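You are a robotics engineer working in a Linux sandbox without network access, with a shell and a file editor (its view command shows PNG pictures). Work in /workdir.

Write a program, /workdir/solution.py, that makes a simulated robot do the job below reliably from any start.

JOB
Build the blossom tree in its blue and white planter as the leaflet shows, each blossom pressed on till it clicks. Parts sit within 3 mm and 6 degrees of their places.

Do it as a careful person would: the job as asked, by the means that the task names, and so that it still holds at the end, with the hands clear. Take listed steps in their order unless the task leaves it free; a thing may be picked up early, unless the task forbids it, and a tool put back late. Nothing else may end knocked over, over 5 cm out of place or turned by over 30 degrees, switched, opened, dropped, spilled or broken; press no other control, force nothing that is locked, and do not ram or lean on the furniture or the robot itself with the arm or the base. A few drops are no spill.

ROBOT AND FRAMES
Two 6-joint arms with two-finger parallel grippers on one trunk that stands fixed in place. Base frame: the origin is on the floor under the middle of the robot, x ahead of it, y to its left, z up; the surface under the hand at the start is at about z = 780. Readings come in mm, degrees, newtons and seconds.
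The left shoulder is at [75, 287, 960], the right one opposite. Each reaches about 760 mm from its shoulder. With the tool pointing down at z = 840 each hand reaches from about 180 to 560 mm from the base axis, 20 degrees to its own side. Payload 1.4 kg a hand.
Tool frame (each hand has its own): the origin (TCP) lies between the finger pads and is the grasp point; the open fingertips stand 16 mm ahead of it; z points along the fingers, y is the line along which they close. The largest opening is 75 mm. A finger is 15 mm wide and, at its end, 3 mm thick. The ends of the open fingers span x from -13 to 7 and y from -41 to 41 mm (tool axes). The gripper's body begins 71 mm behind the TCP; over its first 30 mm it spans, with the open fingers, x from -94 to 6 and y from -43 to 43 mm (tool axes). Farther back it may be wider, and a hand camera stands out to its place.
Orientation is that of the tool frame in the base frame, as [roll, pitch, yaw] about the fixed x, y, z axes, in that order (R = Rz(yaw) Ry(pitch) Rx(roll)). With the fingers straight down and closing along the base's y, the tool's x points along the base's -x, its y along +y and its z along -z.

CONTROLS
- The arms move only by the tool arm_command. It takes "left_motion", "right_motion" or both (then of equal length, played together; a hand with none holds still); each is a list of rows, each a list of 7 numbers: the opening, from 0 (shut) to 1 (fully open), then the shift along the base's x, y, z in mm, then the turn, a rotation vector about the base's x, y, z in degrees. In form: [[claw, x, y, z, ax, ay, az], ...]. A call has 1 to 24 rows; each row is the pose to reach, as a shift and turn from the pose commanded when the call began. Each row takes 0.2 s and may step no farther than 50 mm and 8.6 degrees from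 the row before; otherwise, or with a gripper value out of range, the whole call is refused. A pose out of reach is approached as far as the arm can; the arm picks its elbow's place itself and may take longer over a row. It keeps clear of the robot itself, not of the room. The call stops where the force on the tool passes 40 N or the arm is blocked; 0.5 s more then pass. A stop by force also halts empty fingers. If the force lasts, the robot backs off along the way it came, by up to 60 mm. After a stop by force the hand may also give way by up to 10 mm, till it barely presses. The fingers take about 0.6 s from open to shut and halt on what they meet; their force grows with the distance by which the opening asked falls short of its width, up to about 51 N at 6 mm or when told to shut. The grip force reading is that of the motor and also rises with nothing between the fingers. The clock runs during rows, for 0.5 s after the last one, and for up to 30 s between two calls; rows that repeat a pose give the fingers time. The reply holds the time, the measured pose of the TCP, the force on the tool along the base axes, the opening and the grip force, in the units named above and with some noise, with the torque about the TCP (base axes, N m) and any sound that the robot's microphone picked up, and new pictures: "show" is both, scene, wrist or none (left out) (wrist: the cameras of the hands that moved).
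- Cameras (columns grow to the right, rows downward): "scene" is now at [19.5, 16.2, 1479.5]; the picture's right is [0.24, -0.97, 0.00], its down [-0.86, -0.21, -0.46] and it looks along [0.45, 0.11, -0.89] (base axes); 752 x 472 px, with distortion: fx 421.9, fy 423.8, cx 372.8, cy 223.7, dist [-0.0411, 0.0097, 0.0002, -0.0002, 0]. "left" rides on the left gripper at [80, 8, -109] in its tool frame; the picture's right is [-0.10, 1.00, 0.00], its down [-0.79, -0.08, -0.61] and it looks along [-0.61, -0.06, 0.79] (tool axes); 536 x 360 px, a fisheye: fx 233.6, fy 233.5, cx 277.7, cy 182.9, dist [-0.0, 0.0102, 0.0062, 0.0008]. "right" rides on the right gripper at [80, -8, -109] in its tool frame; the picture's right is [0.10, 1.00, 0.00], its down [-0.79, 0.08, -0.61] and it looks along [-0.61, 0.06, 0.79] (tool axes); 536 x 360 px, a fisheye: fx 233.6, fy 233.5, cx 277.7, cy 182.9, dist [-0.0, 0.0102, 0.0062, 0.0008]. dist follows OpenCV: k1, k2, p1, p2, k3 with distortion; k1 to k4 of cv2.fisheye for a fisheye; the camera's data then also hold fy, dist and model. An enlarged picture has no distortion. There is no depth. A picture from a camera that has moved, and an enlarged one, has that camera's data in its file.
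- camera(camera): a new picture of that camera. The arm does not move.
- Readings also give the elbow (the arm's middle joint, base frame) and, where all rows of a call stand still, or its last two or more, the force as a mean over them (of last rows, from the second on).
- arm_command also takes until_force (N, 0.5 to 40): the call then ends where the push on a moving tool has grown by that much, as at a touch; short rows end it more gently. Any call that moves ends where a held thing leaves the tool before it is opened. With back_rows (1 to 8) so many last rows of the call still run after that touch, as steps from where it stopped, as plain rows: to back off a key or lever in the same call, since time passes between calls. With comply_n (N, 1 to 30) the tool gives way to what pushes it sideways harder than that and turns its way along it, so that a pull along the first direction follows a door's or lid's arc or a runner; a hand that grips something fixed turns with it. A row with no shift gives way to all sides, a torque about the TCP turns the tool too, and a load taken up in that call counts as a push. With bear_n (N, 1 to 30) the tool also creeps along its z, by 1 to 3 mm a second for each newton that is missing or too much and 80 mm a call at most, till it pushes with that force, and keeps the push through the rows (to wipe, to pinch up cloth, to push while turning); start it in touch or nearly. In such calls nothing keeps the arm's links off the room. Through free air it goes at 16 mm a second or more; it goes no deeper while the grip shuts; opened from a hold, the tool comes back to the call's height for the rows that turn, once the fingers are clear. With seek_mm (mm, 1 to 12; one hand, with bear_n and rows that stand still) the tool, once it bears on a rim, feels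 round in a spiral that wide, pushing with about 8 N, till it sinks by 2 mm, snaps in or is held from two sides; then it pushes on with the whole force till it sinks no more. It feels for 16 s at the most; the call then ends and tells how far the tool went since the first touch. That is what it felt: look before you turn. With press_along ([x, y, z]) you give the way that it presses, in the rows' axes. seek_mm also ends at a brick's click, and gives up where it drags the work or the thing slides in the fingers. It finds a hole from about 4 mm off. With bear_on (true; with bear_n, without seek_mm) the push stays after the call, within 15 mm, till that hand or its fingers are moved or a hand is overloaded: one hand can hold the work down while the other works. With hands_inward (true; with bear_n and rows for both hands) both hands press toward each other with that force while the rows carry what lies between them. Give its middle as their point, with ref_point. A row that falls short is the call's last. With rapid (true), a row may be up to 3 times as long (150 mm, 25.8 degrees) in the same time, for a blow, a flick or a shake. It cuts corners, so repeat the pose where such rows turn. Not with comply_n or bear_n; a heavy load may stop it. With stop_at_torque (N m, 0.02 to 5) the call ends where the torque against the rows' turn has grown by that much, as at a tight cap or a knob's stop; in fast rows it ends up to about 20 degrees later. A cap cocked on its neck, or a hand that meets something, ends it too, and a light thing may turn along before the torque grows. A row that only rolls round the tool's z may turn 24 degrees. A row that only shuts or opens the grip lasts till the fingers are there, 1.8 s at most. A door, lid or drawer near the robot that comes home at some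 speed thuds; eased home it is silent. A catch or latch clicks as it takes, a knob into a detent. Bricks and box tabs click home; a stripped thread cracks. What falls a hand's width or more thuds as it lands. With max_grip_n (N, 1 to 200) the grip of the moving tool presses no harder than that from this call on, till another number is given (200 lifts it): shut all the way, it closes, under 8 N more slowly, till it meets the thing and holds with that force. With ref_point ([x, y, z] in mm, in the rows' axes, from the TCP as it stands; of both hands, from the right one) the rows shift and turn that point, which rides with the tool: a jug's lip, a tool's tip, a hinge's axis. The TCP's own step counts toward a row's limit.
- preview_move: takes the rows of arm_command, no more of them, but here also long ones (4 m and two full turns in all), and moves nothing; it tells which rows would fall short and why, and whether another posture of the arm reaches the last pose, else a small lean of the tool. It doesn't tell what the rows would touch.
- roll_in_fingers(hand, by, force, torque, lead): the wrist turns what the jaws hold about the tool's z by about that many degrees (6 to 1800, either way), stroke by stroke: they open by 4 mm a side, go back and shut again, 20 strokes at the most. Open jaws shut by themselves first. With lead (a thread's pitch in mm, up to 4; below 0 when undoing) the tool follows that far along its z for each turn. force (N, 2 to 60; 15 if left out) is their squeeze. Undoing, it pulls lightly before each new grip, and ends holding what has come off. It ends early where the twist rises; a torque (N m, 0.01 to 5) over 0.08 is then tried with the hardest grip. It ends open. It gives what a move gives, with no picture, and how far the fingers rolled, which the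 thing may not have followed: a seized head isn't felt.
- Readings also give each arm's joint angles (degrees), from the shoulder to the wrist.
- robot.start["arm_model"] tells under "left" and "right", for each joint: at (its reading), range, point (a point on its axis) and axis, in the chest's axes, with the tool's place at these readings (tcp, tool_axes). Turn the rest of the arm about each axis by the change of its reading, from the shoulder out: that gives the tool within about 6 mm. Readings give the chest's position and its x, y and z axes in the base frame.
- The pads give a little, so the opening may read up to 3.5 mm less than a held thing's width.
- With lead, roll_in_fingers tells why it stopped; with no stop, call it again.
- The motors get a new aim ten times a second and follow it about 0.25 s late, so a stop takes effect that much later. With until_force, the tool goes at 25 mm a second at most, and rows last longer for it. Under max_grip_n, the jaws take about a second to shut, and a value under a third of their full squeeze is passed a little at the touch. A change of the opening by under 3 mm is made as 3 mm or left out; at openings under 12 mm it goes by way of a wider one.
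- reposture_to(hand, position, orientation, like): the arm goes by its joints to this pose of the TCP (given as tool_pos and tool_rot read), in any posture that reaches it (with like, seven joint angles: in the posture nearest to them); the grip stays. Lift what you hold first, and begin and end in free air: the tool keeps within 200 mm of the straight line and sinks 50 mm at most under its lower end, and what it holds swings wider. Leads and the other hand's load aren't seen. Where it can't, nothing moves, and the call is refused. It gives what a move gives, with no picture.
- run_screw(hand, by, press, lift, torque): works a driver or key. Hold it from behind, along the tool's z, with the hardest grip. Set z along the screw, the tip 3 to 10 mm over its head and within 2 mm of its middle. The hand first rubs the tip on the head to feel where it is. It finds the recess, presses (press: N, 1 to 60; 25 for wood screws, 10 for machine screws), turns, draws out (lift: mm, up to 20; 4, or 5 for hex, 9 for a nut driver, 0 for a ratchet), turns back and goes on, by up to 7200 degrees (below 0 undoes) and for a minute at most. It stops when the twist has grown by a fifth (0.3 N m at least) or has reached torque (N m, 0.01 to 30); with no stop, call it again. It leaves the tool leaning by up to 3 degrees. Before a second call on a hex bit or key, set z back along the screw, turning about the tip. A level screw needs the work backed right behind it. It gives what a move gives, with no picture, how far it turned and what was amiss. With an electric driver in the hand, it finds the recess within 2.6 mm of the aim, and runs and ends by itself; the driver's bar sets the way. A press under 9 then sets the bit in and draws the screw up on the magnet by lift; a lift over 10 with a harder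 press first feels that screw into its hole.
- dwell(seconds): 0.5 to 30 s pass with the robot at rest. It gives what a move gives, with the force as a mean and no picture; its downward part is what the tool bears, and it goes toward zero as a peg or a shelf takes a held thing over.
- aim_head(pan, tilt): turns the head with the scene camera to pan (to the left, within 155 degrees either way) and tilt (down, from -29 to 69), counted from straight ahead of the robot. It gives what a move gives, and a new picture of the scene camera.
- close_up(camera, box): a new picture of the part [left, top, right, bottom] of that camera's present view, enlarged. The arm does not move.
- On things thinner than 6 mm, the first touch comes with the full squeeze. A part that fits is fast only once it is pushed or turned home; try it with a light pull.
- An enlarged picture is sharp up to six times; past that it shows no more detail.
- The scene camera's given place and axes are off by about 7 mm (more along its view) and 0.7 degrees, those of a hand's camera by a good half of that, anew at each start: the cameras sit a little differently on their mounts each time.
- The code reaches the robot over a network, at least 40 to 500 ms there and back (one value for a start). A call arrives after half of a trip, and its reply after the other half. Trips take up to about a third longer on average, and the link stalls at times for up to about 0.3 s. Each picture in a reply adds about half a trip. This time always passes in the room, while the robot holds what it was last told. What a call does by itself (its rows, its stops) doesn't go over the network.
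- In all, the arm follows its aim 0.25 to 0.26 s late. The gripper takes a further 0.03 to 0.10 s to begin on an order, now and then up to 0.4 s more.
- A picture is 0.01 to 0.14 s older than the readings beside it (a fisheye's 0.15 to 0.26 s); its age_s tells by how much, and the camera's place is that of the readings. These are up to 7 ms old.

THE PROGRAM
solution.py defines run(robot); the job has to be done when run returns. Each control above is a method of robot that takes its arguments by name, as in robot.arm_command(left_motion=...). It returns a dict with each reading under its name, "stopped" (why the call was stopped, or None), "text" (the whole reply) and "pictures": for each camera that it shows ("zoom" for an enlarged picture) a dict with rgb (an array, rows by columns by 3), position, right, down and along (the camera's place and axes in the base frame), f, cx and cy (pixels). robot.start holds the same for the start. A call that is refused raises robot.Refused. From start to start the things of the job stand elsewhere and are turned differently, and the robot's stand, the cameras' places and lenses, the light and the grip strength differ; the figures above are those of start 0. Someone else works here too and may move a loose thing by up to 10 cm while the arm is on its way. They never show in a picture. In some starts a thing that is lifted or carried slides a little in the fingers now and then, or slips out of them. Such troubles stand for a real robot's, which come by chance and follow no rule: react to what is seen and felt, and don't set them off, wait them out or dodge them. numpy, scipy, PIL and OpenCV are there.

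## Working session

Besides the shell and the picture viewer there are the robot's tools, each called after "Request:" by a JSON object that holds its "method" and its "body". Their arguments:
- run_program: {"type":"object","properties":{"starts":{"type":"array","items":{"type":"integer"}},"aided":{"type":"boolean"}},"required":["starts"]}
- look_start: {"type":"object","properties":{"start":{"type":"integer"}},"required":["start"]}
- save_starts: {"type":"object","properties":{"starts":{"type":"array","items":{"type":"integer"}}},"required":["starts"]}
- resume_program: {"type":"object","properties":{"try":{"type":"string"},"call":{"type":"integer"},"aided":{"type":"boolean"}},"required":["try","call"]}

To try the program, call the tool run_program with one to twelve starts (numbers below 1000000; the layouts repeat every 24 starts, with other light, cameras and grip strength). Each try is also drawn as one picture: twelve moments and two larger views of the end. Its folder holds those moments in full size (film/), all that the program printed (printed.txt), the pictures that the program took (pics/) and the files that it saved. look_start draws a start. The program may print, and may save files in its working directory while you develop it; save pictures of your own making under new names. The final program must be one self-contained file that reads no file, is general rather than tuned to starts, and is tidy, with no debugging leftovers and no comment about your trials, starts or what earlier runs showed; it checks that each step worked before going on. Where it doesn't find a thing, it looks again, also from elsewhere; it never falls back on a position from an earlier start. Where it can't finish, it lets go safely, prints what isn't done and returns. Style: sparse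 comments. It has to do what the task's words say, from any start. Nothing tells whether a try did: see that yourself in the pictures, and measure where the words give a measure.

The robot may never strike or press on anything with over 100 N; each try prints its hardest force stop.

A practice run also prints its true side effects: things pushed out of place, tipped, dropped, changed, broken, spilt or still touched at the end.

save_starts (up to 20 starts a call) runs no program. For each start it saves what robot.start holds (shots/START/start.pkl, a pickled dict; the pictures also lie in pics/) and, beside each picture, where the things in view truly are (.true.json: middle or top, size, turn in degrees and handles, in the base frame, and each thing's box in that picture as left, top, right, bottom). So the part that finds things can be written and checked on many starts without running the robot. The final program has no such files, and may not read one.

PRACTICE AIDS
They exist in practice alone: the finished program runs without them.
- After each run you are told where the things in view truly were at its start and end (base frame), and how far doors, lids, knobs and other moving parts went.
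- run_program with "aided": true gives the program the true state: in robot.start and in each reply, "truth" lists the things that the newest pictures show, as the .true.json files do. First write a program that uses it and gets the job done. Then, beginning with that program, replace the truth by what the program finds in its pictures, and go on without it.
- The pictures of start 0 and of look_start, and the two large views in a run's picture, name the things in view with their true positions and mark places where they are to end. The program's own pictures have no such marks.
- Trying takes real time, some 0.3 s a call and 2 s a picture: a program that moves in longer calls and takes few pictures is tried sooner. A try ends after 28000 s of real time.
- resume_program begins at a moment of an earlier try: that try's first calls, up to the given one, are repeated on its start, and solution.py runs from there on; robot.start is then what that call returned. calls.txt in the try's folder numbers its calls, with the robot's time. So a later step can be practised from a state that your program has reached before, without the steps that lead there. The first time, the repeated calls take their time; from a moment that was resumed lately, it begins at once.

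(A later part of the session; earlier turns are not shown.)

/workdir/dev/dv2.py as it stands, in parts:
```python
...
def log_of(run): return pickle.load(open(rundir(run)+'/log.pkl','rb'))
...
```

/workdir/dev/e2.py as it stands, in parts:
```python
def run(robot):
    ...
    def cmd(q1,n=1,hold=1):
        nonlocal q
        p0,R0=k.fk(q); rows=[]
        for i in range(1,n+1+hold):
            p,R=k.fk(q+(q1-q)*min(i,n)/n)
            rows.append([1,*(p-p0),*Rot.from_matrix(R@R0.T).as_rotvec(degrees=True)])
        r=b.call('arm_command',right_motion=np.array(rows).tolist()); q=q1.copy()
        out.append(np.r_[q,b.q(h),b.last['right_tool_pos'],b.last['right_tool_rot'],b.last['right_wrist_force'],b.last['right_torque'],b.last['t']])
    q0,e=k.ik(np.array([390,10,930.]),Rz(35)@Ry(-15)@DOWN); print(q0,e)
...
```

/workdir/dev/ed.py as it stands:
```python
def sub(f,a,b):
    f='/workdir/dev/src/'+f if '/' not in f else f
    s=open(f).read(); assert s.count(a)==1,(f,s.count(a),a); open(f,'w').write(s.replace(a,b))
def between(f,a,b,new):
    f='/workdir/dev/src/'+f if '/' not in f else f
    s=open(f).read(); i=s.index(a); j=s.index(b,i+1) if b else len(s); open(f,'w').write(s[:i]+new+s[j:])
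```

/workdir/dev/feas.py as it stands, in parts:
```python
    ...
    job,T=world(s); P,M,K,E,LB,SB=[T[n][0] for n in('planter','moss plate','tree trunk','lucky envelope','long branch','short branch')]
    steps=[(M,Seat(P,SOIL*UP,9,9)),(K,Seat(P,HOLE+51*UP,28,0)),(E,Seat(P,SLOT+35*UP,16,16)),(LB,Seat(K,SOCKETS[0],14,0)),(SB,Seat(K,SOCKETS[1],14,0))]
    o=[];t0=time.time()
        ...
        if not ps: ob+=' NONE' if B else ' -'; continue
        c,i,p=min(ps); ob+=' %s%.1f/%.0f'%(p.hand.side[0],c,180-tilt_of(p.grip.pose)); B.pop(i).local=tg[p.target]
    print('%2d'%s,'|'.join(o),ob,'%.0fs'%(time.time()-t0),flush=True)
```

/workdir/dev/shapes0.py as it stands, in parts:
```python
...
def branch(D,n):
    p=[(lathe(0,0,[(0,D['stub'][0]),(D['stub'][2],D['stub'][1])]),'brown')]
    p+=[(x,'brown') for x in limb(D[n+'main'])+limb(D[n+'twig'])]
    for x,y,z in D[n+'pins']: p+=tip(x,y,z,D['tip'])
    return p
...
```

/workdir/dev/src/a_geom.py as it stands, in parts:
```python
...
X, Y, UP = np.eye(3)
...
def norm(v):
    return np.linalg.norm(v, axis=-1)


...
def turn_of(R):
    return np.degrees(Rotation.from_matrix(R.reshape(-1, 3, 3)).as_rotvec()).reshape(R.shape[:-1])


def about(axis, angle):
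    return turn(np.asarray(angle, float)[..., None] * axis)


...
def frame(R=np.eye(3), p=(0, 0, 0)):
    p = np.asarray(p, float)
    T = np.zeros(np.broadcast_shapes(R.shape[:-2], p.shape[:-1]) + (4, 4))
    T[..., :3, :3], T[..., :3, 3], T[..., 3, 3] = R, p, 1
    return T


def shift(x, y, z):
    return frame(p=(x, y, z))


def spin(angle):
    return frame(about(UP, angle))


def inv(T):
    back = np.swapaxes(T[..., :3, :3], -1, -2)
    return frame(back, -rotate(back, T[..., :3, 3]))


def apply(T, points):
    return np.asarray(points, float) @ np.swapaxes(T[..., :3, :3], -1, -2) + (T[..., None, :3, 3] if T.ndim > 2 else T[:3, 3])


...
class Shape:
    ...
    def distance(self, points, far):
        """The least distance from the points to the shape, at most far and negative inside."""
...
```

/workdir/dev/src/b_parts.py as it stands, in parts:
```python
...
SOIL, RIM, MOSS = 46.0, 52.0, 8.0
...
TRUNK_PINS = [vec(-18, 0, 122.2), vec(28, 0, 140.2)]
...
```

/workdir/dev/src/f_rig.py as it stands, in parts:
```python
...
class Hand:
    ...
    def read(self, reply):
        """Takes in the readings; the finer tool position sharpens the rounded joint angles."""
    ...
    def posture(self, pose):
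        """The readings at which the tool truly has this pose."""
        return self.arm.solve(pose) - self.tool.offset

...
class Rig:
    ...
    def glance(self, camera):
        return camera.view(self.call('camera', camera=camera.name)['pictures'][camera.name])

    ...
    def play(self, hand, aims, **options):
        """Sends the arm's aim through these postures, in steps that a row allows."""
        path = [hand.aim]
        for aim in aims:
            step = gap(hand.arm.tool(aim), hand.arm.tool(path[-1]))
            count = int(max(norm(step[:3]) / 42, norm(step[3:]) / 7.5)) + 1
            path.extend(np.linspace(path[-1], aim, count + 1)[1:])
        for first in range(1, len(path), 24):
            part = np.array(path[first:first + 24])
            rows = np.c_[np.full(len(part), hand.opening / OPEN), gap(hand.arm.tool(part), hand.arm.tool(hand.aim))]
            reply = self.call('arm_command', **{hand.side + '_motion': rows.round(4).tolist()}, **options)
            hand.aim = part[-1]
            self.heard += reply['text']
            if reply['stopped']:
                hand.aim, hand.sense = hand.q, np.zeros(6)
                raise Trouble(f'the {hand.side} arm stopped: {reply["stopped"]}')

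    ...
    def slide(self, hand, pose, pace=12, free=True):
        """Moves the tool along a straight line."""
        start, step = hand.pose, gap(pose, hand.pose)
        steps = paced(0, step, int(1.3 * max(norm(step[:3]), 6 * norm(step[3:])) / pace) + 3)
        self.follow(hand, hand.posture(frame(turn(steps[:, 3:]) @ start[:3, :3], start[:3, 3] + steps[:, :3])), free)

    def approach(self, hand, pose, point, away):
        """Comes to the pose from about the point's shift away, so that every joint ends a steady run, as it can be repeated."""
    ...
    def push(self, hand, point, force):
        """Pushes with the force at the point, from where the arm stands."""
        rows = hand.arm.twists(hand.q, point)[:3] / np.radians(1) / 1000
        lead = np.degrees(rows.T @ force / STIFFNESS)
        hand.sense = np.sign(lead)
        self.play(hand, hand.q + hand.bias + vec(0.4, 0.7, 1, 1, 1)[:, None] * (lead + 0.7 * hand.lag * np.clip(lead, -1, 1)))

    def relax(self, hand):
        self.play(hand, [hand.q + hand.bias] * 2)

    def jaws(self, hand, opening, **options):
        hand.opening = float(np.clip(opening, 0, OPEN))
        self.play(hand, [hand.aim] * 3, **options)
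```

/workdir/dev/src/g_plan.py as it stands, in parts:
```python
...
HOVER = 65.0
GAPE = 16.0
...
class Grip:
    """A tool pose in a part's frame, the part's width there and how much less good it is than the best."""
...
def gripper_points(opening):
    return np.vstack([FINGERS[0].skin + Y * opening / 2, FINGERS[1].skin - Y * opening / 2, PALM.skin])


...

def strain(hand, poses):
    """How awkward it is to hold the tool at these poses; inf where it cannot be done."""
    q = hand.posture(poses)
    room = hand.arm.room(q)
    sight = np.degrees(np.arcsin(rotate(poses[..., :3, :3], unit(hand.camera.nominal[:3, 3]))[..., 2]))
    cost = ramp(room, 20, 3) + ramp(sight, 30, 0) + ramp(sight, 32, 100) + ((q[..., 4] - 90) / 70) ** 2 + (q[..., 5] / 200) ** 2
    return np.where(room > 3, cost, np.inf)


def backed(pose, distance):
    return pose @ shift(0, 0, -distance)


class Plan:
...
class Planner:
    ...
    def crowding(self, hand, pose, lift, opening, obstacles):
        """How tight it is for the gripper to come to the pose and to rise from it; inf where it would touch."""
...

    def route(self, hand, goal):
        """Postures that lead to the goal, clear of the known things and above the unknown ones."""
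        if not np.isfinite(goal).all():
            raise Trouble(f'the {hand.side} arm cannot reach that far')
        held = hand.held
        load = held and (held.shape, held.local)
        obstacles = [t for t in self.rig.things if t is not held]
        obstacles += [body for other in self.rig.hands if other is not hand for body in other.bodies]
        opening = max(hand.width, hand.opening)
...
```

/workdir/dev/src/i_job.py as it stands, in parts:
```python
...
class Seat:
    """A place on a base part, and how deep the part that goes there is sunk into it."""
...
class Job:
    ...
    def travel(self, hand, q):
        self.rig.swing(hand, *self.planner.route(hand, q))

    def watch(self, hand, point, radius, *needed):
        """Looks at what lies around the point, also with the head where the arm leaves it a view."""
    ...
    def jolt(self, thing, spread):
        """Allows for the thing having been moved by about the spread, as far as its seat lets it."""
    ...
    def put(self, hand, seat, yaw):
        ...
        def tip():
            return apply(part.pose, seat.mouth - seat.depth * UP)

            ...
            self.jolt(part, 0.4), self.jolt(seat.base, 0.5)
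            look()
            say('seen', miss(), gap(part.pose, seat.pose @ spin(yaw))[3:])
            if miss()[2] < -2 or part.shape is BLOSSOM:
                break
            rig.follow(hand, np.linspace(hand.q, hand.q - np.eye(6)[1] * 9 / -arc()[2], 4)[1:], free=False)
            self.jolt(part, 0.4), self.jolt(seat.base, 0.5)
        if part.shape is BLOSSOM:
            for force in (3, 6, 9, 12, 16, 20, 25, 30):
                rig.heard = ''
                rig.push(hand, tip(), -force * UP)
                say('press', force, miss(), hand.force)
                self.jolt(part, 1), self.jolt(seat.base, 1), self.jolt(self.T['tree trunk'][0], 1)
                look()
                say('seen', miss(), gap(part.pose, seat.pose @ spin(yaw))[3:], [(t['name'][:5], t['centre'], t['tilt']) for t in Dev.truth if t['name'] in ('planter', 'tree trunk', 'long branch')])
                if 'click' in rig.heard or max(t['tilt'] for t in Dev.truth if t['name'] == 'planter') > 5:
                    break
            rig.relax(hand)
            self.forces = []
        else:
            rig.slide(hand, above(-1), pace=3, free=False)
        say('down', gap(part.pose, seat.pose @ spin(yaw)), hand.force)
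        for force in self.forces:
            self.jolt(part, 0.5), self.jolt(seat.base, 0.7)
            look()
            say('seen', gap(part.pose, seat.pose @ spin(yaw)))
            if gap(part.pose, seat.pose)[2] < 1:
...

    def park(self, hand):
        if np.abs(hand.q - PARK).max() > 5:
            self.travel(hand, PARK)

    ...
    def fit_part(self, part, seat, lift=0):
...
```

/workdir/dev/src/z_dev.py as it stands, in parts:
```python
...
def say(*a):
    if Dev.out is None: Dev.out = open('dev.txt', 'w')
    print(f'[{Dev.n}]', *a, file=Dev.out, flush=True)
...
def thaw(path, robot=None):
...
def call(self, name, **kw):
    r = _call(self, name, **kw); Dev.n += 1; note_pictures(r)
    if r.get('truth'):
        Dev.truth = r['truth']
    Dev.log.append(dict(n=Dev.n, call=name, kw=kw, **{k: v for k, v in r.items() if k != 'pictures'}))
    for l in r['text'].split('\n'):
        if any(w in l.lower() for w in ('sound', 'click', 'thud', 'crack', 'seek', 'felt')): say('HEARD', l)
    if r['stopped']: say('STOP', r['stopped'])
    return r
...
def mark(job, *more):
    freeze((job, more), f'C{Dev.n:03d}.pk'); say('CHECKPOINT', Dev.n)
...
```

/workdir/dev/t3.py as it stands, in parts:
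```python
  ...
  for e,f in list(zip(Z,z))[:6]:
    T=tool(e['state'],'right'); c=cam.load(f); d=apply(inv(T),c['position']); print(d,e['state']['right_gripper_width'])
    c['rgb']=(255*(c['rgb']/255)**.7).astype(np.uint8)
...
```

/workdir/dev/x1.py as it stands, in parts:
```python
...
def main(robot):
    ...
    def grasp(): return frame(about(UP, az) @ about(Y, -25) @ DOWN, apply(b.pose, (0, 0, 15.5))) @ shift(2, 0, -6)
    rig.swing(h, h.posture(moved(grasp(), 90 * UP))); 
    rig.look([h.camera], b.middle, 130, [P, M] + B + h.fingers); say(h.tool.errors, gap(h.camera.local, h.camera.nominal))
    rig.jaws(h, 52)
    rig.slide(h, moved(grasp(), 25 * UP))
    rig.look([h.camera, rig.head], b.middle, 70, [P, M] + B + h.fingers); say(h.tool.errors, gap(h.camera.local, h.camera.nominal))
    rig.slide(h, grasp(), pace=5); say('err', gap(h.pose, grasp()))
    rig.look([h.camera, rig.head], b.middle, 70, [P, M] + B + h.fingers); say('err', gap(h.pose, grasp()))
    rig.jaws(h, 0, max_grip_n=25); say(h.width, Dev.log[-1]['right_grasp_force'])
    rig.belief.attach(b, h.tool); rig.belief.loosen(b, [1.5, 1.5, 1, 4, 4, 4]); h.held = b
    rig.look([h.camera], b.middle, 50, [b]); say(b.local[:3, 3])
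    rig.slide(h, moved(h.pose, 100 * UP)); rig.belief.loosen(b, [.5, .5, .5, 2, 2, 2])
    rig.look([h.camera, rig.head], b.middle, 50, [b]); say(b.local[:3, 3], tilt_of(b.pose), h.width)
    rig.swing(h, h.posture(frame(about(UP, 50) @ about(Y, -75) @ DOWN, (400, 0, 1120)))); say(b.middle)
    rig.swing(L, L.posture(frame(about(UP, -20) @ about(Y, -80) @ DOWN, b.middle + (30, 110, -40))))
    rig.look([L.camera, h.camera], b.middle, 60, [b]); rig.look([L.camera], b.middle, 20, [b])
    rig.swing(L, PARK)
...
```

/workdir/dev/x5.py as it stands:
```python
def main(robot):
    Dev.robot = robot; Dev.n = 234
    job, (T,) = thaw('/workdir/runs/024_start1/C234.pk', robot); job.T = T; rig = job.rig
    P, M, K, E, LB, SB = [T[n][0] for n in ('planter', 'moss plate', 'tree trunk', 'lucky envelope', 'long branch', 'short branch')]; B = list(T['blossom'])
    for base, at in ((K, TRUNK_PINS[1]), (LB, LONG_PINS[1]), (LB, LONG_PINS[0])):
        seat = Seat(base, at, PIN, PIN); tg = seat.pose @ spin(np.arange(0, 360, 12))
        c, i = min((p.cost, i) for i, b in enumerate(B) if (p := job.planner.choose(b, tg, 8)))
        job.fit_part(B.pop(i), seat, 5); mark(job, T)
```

```bash
cd /workdir/dev; python3 - <<'EOF'
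from dv2 import *
L=log_of(25)
import collections
c=collections.defaultdict(list)
for r in L:
    for l in r['text'].split('\n'):
        k=l.split(':')[0]
        if not k.startswith(('left','right','chest','head','t')) and 'times' not in l: c[l[:150]].append(r['n'])
print(dict(c)); print({k for r in L for k in r})
for r in L:
    if r['n'] in (262,265,268,286): print(r['n'],repr(r['text'][:60]),r['right_tool_pos'],r['right_gripper_width'],r['right_grasp_force'])
for r in L:
    if r['n'] in (290,): print([(t['name'][:5],t['centre'],t['tilt']) for t in r['truth']])
EOF
grep -il 'click' ../runs/025_start1/*.txt; sed -n '28,36p' ../runs/025_start1/calls.txt | cut -c1-200
```

```text
{'heard: snap': [265, 337]}
{'2.29 times; it has an f, cx and cy of its own', '1.58 times; it has an f, cx and cy of its own', '2.56 times; it has an f, cx and cy of its own', "left joints allow a turn about the tool's z of", '2.51 times; it has an f, cx and cy of its own', 'left_tool_pos', '3.24 times; it has an f, cx and cy of its own', 'text', '2.59 times; it has an f, cx and cy of its own', '2.09 times; it has an f, cx and cy of its own', 'kw', 'call', '5.53 times; it has an f, cx and cy of its own', 'right hand out of reach, approached as far as the arm can', 'right_wrist_force', '1.85 times; it has an f, cx and cy of its own', '2.70 times; it has an f, cx and cy of its own', '5.95 times; it has an f, cx and cy of its own', '3.21 times; it has an f, cx and cy of its own', '3.12 times; it has an f, cx and cy of its own', '5.96 times; it has an f, cx and cy of its own', '3.23 times; it has an f, cx and cy of its own', '2.44 times; it has an f, cx and cy of its own', '2.13 times; it has an f, cx and cy of its own', "right joints allow a turn about the tool's z of", '2.76 times; it has an f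, cx and cy of its own', '2.60 times; it has an f, cx and cy of its own', '3.14 times; it has an f, cx and cy of its own', '4.97 times; it has an f, cx and cy of its own', '5.97 times; it has an f, cx and cy of its own', '2.58 times; it has an f, cx and cy of its own', 'right_joint angles', 'left_elbow', '2.62 times; it has an f, cx and cy of its own', 'heard', 'right_gripper_width', 'left_mean force', '4.60 times; it has an f, cx and cy of its own', 'chest position', 'right_tool_rot', 'right_torque', 'left_wrist_force', 'stopped', '5.94 times; it has an f, cx and cy of its own', 'left_joint angles', '1.90 times; it has an f, cx and cy of its own', 'move', '5.98 times; it has an f, cx and cy of its own', 'left_grasp_force', '5.91 times; it has an f, cx and cy of its own', '2.07 times; it has an f, cx and cy of its own', 'left_gripper_width', 'left_tool_rot', '2.57 times; it has an f, cx and cy of its own', 'n', 't', 'chest axes', 'truth', '3.11 times; it has an f, cx and cy of its own', '2.63 times; it has an f, cx and cy of its own', 'right_grasp_force', '2.45 times; it has an f, cx and cy of its own', 'right_elbow', '2.68 times; it has an f, cx and cy of its own', '2.39 times; it has an f, cx and cy of its own', 'right_tool_pos', '5.93 times; it has an f, cx and cy of its own', 'head pan, tilt', 'left_torque', '2.61 times; it has an f, cx and cy of its own', 'right_mean force'}
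262 't: 567.4\nleft_tool_pos: [356.9, 408.1, 1126.3]\nleft_tool_rot' [519.0, 5.6, 1005.5] 31.0 26.1
265 't: 570.9\nleft_tool_pos: [356.9, 408.1, 1126.3]\nleft_tool_rot' [518.4, 5.9, 1003.4] 31.0 25.8
268 't: 574.5\nleft_tool_pos: [356.9, 408.1, 1126.3]\nleft_tool_rot' [518.0, 7.5, 1002.3] 31.0 26.0
286 't: 597.8\nleft_tool_pos: [357.0, 408.1, 1126.2]\nleft_tool_rot' [519.9, 3.9, 1004.1] 31.0 26.4
[('plant', [525.0, 1.0, 806.0], 0), ('moss ', [525.0, 2.0, 847.0], 0), ('tree ', [526.0, 17.0, 894.0], 0), ('lucky', [493.0, -37.0, 846.0], 0), ('long ', [530.0, 109.0, 909.0], 3), ('short', [373.0, 284.0, 831.0], 3), ('bloss', [386.0, -87.0, 790.0], 0), ('bloss', [406.0, -296.0, 798.0], 0), ('bloss', [332.0, -315.0, 790.0], 0), ('bloss', [524.0, -2.0, 984.0], 0), ('bloss', [361.0, -141.0, 790.0], 0), ('bloss', [513.0, -257.0, 798.0], 0), ('parce', [645.0, -80.0, 810.0], 0), ('parce', [645.0, 60.0, 805.0], 0), ('parce', [645.0, -210.0, 815.0], 0), ('bloss', [461.0, -251.0, 786.0], 0)]
28 53.8 s close_up
29 54.4 s close_up
30 58.7 s arm_command
31 59.1 s close_up
32 59.6 s close_up
33 62.6 s arm_command
34 63.0 s close_up
35 63.6 s close_up
36 66.5 s arm_command
```

```bash
cd /workdir/dev; grep '\] look' ../runs/025_*/dev.txt | awk '{print $1,$2}' | tr '\n' ' ' | cut -c1-900
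```

```text
[238] look1 [238] look2 [240] look3 [244] look4 [246] look5 [250] look6 [253] look7 [258] look8 [261] look9 [264] look10 [267] look11 [270] look12 [273] look13 [276] look14 [279] look15 [282] look16 [285] look17 [290] look18 [290] look19 [290] look20 [294] look21 [296] look22 [300] look23 [302] look24 [306] look25 [309] look26 [312] look27 [315] look28 [318] look29 [321] look30 [324] look31 [327] look32 [330] look33 [333] look34 [336] look35 [339] look36 [339] look37 [339] look38 [344] look39 [344] look40 [344] look41 [348] look42 [351] look43 [356] look44 [359] look45 [362] look46 [362] look47 [362] look48 [365] look49 [365] look50 [365] look51 [369] look52 [372] look53 [372] look54 [372] look55 [375] look56 [375] look57 [375] look58 [378] look59 [378] look60 [378] look61 [381] look62 [381] look63 [381] look64 [384] look65 [384] look66 [384] look67 [387] look68 [387] look69 [387] look70
```

```bash
cd /workdir/dev
python3 - <<'EOF'
from ed import *
sub('g_plan.py','''def strain(''','''def pinches(branch, pin):
    """Grips, in the branch's frame, with one jaw on a blossom and the other under the twig that bears it."""
    grips = []
    for R in (spin(np.arange(0, 360, 15))[:, None, None, :3, :3] @ about(X, [-12, 0, 12])[:, None]
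              @ about(X, 90) @ about(UP, [0, 180])).reshape(-1, 3, 3):
        lean = np.degrees(np.arcsin(abs(R[2, 2])))
        for under in (10, 12, 14, 17, 20):
            pose, width = frame(R, pin + (22 - under) / 2 * UP) @ shift(2, 0, -10), 22 + under
            if branch.distance(apply(pose, gripper_points(width + 2)), 1) > 0:
                grips.append(Grip(pose, width, (under - 10) / 10 + lean / 30))
                break
    return grips


def strain(''')
sub('g_plan.py','''    def route(self''','''    def pinch(self, branch, pin):
        """The best hand and grip to squeeze a blossom onto this pin, or None."""
        options = [(grip.cost + strain(hand, branch.pose @ grip.pose) + 0.1 * strain(hand, backed(branch.pose @ grip.pose, HOVER)), hand, grip)
                   for grip in pinches(branch.shape, pin) for hand in self.rig.hands]
        best, plan = np.inf, None
        for cost, hand, grip in sorted(options, key=lambda option: option[0]):
            if cost < best:
                cost += self.crowding(hand, branch.pose @ grip.pose, 0, grip.width + GAPE, self.rig.things)
            if cost < best:
                best, plan = cost, Plan(hand, grip, grip.width + GAPE, None)
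        if plan:
            plan.cost = best
        return plan

    def route(self''')
sub('f_rig.py',"self.heard += reply['text']","self.heard += str(reply.get('heard', ''))")
sub('z_dev.py',"('sound', 'click', 'thud', 'crack', 'seek', 'felt')","('heard', 'out of reach')")
between('i_job.py','''            for force in (3, 6, 9, 12, 16, 20, 25, 30):''','''            rig.relax(hand)
            self.forces = []''','''            rig.push(hand, tip(), -2.5 * UP)
            say('press', miss(), hand.force)
''')
sub('i_job.py','''    def park(self''','''    def squeeze(self, part, seat):
        rig = self.rig
        plan = self.planner.pinch(seat.base, seat.local[:3, 3])
        hand = plan.hand
        say('PINCH', hand.side, plan.cost, plan.grip.width, plan.grip.pose[:3, 2], plan.grip.pose[:3, 0])
        for other in rig.hands:
            if other is not hand:
                self.park(other)

        def grasp(distance=0):
            return backed(seat.base.pose @ plan.grip.pose, distance)

        def come(distance):
            rig.approach(hand, grasp(distance), grasp()[:3, 3], -15 * grasp()[:3, 2])
            return apply(inv(grasp(distance)), hand.pose[:3, 3])

        hand.opening = plan.opening
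        self.travel(hand, hand.posture(grasp(HOVER)))
        self.watch(hand, part.middle, 80, part, seat.base)
        come(30)
        self.watch(hand, part.middle, 60, part, seat.base)
        for attempt in range(6):
            miss = come(0)
            say('pinch err', miss)
            if norm(miss * (1, 1, 0.6)) < 1.3 + 0.2 * attempt:
                break
        self.watch(hand, part.middle, 45, part, seat.base)
        rig.heard = ''
        for force in (10, 18, 30):
            rig.jaws(hand, 0, max_grip_n=force)
            say('squeezed', force, hand.width, hand.force, rig.heard)
            rig.glance(hand.camera)
            if 'snap' in rig.heard:
                break
        rig.jaws(hand, plan.opening)
        rig.slide(hand, backed(hand.pose, 45))
        self.jolt(part, 1), self.jolt(seat.base, 1)
        self.watch(hand, part.middle, 70, part, seat.base)
        say('left', part.local[:3, 3] - seat.local[:3, 3], turn_of(part.local[:3, :3]))

    def park(self''')
s=open('x5.py').read().replace('(K, TRUNK_PINS[1]), ','').replace("job.fit_part(B.pop(i), seat, 5); mark(job, T)","b = B.pop(i); job.fit_part(b, seat, 5); mark(job, T); job.squeeze(b, seat); mark(job, T)")
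open('x5.py','w').write(s)
s=open('feas.py').read()
s=s.replace("B.pop(i).local=tg[p.target]","B.pop(i).local=tg[p.target]\n        if base is not K: p=job.planner.pinch(base,at); ob+='[%s]'%('NO' if p is None else '%s%.1f'%(p.hand.side[0],p.cost))")
s=s.replace("HOLE+51*UP","HOLE+54*UP").replace("SLOT+35*UP","SLOT+38*UP").replace("Seat(P,SOIL*UP,9,9)","Seat(P,SOIL*UP,6,6)")
open('feas.py','w').write(s)
EOF
./mk2.sh x5.py; time python3 feas.py 0 1 2 3 5 6 10 12 15 18 21 22
```

```text
 0 l c0.1 w26 z29 t20    |l c0.6 w10 z125 t26   |l c3.0 w28 z53 t55    |l c1.4 w9 z28 t31     |l c1.6 w9 z28 t30       l0.1/20[r2.3] r0.1/20[r1.7] l0.1/20 l0.2/25[r2.7] r0.7/25 r2.8/35[r1.9] 6s
 1 r c0.5 w26 z28 t30    |l c1.4 w10 z124 t38   |l c2.6 w28 z53 t55    |l c1.1 w9 z27 t31     |r c2.6 w9 z25 t68       l0.1/25[l1.7] l0.2/25[l2.4] l1.7/35 r0.4/25[r1.6] r1.3/40 r0.3/25[r1.8] 2s
 2 l c0.1 w26 z29 t20    |l c0.5 w10 z125 t25   |l c3.0 w28 z53 t55    |l c1.5 w9 z28 t31     |l c0.9 w9 z28 t22       l0.1/20[l2.3] r0.1/20[r1.8] l0.2/25[r2.7] l0.7/30 l0.9/25 r1.0/20[l2.0] 3s
 3 r c0.6 w26 z28 t30    |l c1.7 w10 z123 t43   |l c2.6 w28 z53 t55    |l c1.1 w9 z27 t31     |l c2.6 w9 z25 t61       l0.8/30[l1.7] l2.1/45[l2.4] r2.4/45 r0.9/35[r1.6] r1.8/45 r1.3/30[r1.8] 2s
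 5 l c0.4 w26 z29 t20    |l c0.8 w17 z72 t25    |l c3.7 w5 z57 t30     |l c1.8 w9 z28 t21     |l c1.2 w9 z28 t19       l0.1/25[l3.7] l0.8/30[l1.9] r0.1/20[NO] r0.1/20[l2.3] r3.1/35 NONE 5s
 6 l c0.1 w26 z29 t20    |l c0.5 w10 z125 t25   |l c3.0 w28 z53 t55    |l c2.2 w9 z28 t33     |l c1.3 w9 z27 t34       l0.5/30[l2.0] r0.1/20[r1.9] r0.1/25 r1.1/25[r2.5] r1.3/20 NONE 5s
10 l c0.1 w26 z29 t20    |l c0.8 w17 z72 t25    |NONE                  |l c1.9 w9 z28 t21     |l c1.2 w9 z27 t24       r0.2/25[NO] r0.9/20[r1.7] l1.8/40[l3.4] r3.5/30 NONE NONE 6s
12 r c0.6 w26 z29 t20    |l c1.7 w17 z72 t25    |NONE                  |NONE                  |l c1.9 w9 z28 t19       r0.1/20[NO] r0.1/20[l2.8] l0.2/25[l3.0] r0.3/20 r0.5/20[l1.7] r3.3/35 4s
15 l c0.4 w26 z29 t20    |NONE                  |NONE                  |l c2.3 w9 z28 t21     |l c2.7 w9 z29 t24       l0.1/25[l3.6] l0.6/30[NO] r0.1/25[r1.6] l0.1/20[l1.8] l0.2/25 r2.0/45 2s
18 r c0.1 w26 z29 t20    |l c1.7 w15 z53 t30    |r c2.9 w28 z52 t60    |l c1.7 w9 z26 t47     |r c1.5 w9 z27 t35       r0.1/25[r1.8] l0.1/20[l1.6] r0.1/25 r0.1/20[r2.0] r0.2/25 l0.2/25[l2.4] 2s
21 r c0.3 w26 z29 t20    |l c1.3 w10 z124 t38   |l c2.8 w28 z53 t55    |l c1.4 w10 z27 t46    |r c1.1 w9 z27 t35       l0.6/30[l1.7] r0.3/25[r1.6] l0.8/30 r2.1/40[l2.4] r2.4/45 r3.8/35[r1.8] 3s
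22 l c0.6 w26 z29 t20    |l c0.5 w10 z125 t25   |l c3.1 w28 z53 t55    |l c2.4 w11 z22 t4     |l c1.3 w9 z27 t34       l0.1/25[r1.7] r0.1/25[r1.8] l0.1/20 l0.2/25 l0.5/15[r2.1] r1.3/35[r2.5] 3s
real	0m43.054s
user	0m42.908s
sys	0m0.172s
```

Request:
{"method": "resume_program", "body": {"try": "024_start1", "call": 234, "aided": true}}

```text
start 1: the program ran to its end; ended at 710 s after 90 calls; force stops 0; side effects: none; picture: runs/026_start1/film.png
truly, at the start (base frame, mm): planter middle [525.0, 1.0, 806.0], turned -96.0 degrees; moss plate middle [379.0, 59.0, 801.0], turned -73.0 degrees; tree trunk middle [499.0, 330.0, 878.0], turned -102.0 degrees; lucky envelope middle [477.0, 221.0, 846.0], turned -102.0 degrees; long branch middle [404.0, 406.0, 837.0], turned -102.0 degrees; short branch middle [373.0, 284.0, 831.0], turned -102.0 degrees; blossom middle [386.0, -87.0, 790.0], turned 91.0 degrees; blossom middle [406.0, -296.0, 798.0], turned 59.0 degrees; blossom middle [332.0, -315.0, 790.0], turned -179.0 degrees; blossom middle [495.0, -147.0, 790.0], turned 35.0 degrees; blossom middle [361.0, -141.0, 790.0], turned 99.0 degrees; blossom middle [513.0, -257.0, 798.0], turned 177.0 degrees; branch rack middle [443.0, 330.0, 804.0], turned -102.0 degrees; blossom board middle [461.0, -251.0, 786.0], turned -90.0 degrees; parcel middle [645.0, 60.0, 805.0], turned -90.0 degrees; parcel middle [645.0, -80.0, 810.0], turned -90.0 degrees
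truly, at the end (base frame, mm): planter middle [525.0, 1.0, 806.0], turned -96.0 degrees; moss plate middle [525.0, 2.0, 847.0], turned -97.0 degrees; tree trunk middle [526.0, 17.0, 894.0], turned -96.0 degrees; lucky envelope middle [493.0, -38.0, 846.0], turned -97.0 degrees; long branch middle [526.0, 109.0, 909.0], turned -96.0 degrees; short branch middle [373.0, 284.0, 831.0], turned -102.0 degrees; blossom middle [538.0, 146.0, 933.0], turned 156.0 degrees; blossom middle [406.0, -296.0, 798.0], turned 59.0 degrees; blossom middle [332.0, -315.0, 790.0], turned -179.0 degrees; blossom middle [495.0, -147.0, 790.0], turned 35.0 degrees; blossom middle [512.0, 103.0, 946.0], turned 155.0 degrees; blossom middle [513.0, -257.0, 798.0], turned 177.0 degrees; branch rack middle [443.0, 330.0, 804.0], turned -102.0 degrees; parcel middle [645.0, 60.0, 805.0], turned -90.0 degrees; charm mould middle [660.0, 265.0, 793.0], turned 90.0 degrees; charm mould middle [660.0, 340.0, 793.0], turned 90.0 degrees
```

```bash
cd /workdir/dev; cut -c1-230 ../runs/026_*/dev.txt | grep -v '\] look' 
```

```text
[234] PLAN blossom left 0.15469209715329735 31 [ 4.94  1.6  21.91] [-0.4  -0.13 -0.91]
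[240] grasp err [-1.4   0.29 -1.8 ]
[241] grasp err [-0.41  0.69 -0.73]
[242] width 31.0 31
[244] lifted [-2.3  1.1 -0.6] 31.0
[245] CHECKPOINT 245
[252] hover [ 0.07 -0.58] [ 0.04 -0.97] 4.0 [ 0.18 -0.42  0.09  0.35  0.41  0.19]
[253] PECK [-0.72 -1.12 -4.76] [-1.9  0.4 -1.1]
[255] seen [-0.22 -0.41 -3.8 ] [ 0.52  1.62 -0.01]
[256] press [-1.47 -3.22 -7.08] [ 0.  -0.1  1.1]
[257] down [-2.66  2.04  1.35  0.75  2.18  0.06] [ 3.1 -2.   1.1]
[261] left [-0.01 -0.94  2.05] [  -0.4    -0.31 -108.88]
[261] CHECKPOINT 261
[261] PINCH right 2.5200240648750194 39 [-0.69  0.69 -0.21] [0.71 0.71 0.  ]
[270] pinch err [ 0.62 -0.69  0.35]
[272] HEARD heard: snap
[272] squeezed 10 36.0 [-0.8  0.2  0.9] snap
[277] left [ 0.35 -0.4   0.68] [   0.26   -0.33 -109.21]
[277] CHECKPOINT 277
[277] PLAN blossom left 0.368004776018309 31 [ 3.05  4.2  21.91] [-0.25 -0.34 -0.91]
[286] grasp err [-0.67 -0.36 -1.91]
[287] grasp err [ 0.43  0.13 -0.4 ]
[288] width 31.0 31
[290] lifted [ 1.5 -2.1  0.3] 31.0
[291] CHECKPOINT 291
[298] hover [-0.3  -0.93] [-0.12 -0.41] 7.0 [-0.06 -0.4  -0.    0.16 -0.2  -0.03]
[299] PECK [-0.31 -1.03 -7.54] [ 1.2  0.1 -0.3]
[301] seen [-0.24 -0.17 -6.54] [ 1.11  0.97 -0.23]
[302] press [-0.35 -1.21 -8.2 ] [-0.3  0.3  1.9]
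[303] down [-0.9   0.76  0.19  1.19  1.17 -0.21] [-0.3  1.4 -0.8]
[307] left [-0.59 -0.12  0.86] [   0.16   -0.58 -108.41]
[307] CHECKPOINT 307
[307] PINCH left 2.1001243563584495 32 [ 0.25  0.94 -0.21] [-0.97  0.26  0.  ]
[316] pinch err [ 1.31 -1.78 -0.22]
[317] pinch err [ 0.31 -1.3   0.66]
[319] HEARD heard: snap
[319] squeezed 10 30.8 [ 0.7 -0.3  0.2] snap
[324] left [-0.23 -0.33  0.53] [  -0.05   -0.63 -108.1 ]
[324] CHECKPOINT 324
```

```bash
cd /workdir/dev; ls -la; wc -l src/*
```

```text
total 6528
drwxr-xr-x 4 agent agent    4096 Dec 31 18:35 .
drwxr-xr-x 8 agent agent    4096 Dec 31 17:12 ..
-rw-r--r-- 1 agent agent    4083 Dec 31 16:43 ba.py
-rw-r--r-- 1 agent agent    1694 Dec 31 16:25 cam.py
-rw-r--r-- 1 agent agent    1784 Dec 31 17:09 dv.py
-rw-r--r-- 1 agent agent    1720 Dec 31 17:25 dv2.py
-rw-r--r-- 1 agent agent     652 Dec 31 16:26 e1.py
-rw-r--r-- 1 agent agent     966 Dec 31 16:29 e2.py
-rw-r--r-- 1 agent agent    1251 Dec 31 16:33 e3.py
-rw-r--r-- 1 agent agent    1636 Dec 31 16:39 e4.py
-rw-r--r-- 1 agent agent     692 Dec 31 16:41 e5.py
-rw-r--r-- 1 agent agent    1554 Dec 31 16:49 e6.py
-rw-r--r-- 1 agent agent    1568 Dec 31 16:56 e7.py
-rw-r--r-- 1 agent agent     343 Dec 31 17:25 ed.py
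-rw-r--r-- 1 agent agent    2315 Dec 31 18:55 feas.py
-rw-r--r-- 1 agent agent    6777 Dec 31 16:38 fit1.pkl
-rw-r--r-- 1 agent agent    6969 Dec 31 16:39 fit2.pkl
-rw-r--r-- 1 agent agent    5219 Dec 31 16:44 fit5.pkl
-rw-r--r-- 1 agent agent     546 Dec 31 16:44 fitf.pkl
-rw-r--r-- 1 agent agent    1530 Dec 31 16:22 kin.py
-rw-r--r-- 1 agent agent 2517494 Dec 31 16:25 leaf.png
-rw-r--r-- 1 agent agent     759 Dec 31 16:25 leaf.py
-rw-r--r-- 1 agent agent    3105 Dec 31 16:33 lib0.py
-rw-r--r-- 1 agent agent 2552083 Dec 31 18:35 m.png
-rw-r--r-- 1 agent agent 1370938 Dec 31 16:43 m1.png
-rwxr-xr-x 1 agent agent      75 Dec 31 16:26 mk.sh
-rwxr-xr-x 1 agent agent     242 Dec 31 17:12 mk2.sh
-rw-r--r-- 1 agent agent     831 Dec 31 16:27 mont.py
drwxr-xr-x 3 agent agent    4096 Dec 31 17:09 old
-rw-r--r-- 1 agent agent     993 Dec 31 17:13 ov.py
-rw-r--r-- 1 agent agent     994 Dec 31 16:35 rect.py
-rw-r--r-- 1 agent agent    1145 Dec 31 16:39 shapes0.py
drwxr-xr-x 2 agent agent    4096 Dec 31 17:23 src
-rw-r--r-- 1 agent agent     369 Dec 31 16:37 t1.py
-rw-r--r-- 1 agent agent    1712 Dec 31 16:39 t2.py
-rw-r--r-- 1 agent agent     851 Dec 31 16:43 t3.py
-rw-r--r-- 1 agent agent    2295 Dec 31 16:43 t4.py
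-rw-r--r-- 1 agent agent    2022 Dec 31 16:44 t5.py
-rw-r--r-- 1 agent agent    1665 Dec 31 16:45 t6.py
-rw-r--r-- 1 agent agent    2022 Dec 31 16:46 t7.py
-rw-r--r-- 1 agent agent     950 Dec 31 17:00 t8.py
-rw-r--r-- 1 agent agent     123 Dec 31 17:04 t9.py
-rw-r--r-- 1 agent agent     450 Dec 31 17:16 u1.py
-rw-r--r-- 1 agent agent     634 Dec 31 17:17 u2.py
-rw-r--r-- 1 agent agent     228 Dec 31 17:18 u3.py
-rw-r--r-- 1 agent agent     520 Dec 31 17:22 u4.py
-rw-r--r-- 1 agent agent     305 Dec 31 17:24 u5.py
-rw-r--r-- 1 agent agent     794 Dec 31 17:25 u6.py
-rw-r--r-- 1 agent agent     813 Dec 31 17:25 u7.py
-rw-r--r-- 1 agent agent     438 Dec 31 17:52 u8.py
-rw-r--r-- 1 agent agent    1533 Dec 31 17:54 u9.py
-rw-r--r-- 1 agent agent     635 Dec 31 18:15 v1.py
-rw-r--r-- 1 agent agent    2653 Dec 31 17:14 x1.py
-rw-r--r-- 1 agent agent    1172 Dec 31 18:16 x2.py
-rw-r--r-- 1 agent agent     151 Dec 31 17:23 x3.py
-rw-r--r-- 1 agent agent    1087 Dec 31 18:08 x4.py
-rw-r--r-- 1 agent agent     640 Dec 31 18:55 x5.py
  186 src/a_geom.py
   79 src/b_parts.py
  236 src/c_vision.py
   67 src/d_arm.py
  147 src/e_belief.py
  216 src/f_rig.py
  201 src/g_plan.py
  137 src/h_find.py
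  251 src/i_job.py
  106 src/z_dev.py
 1626 total
```

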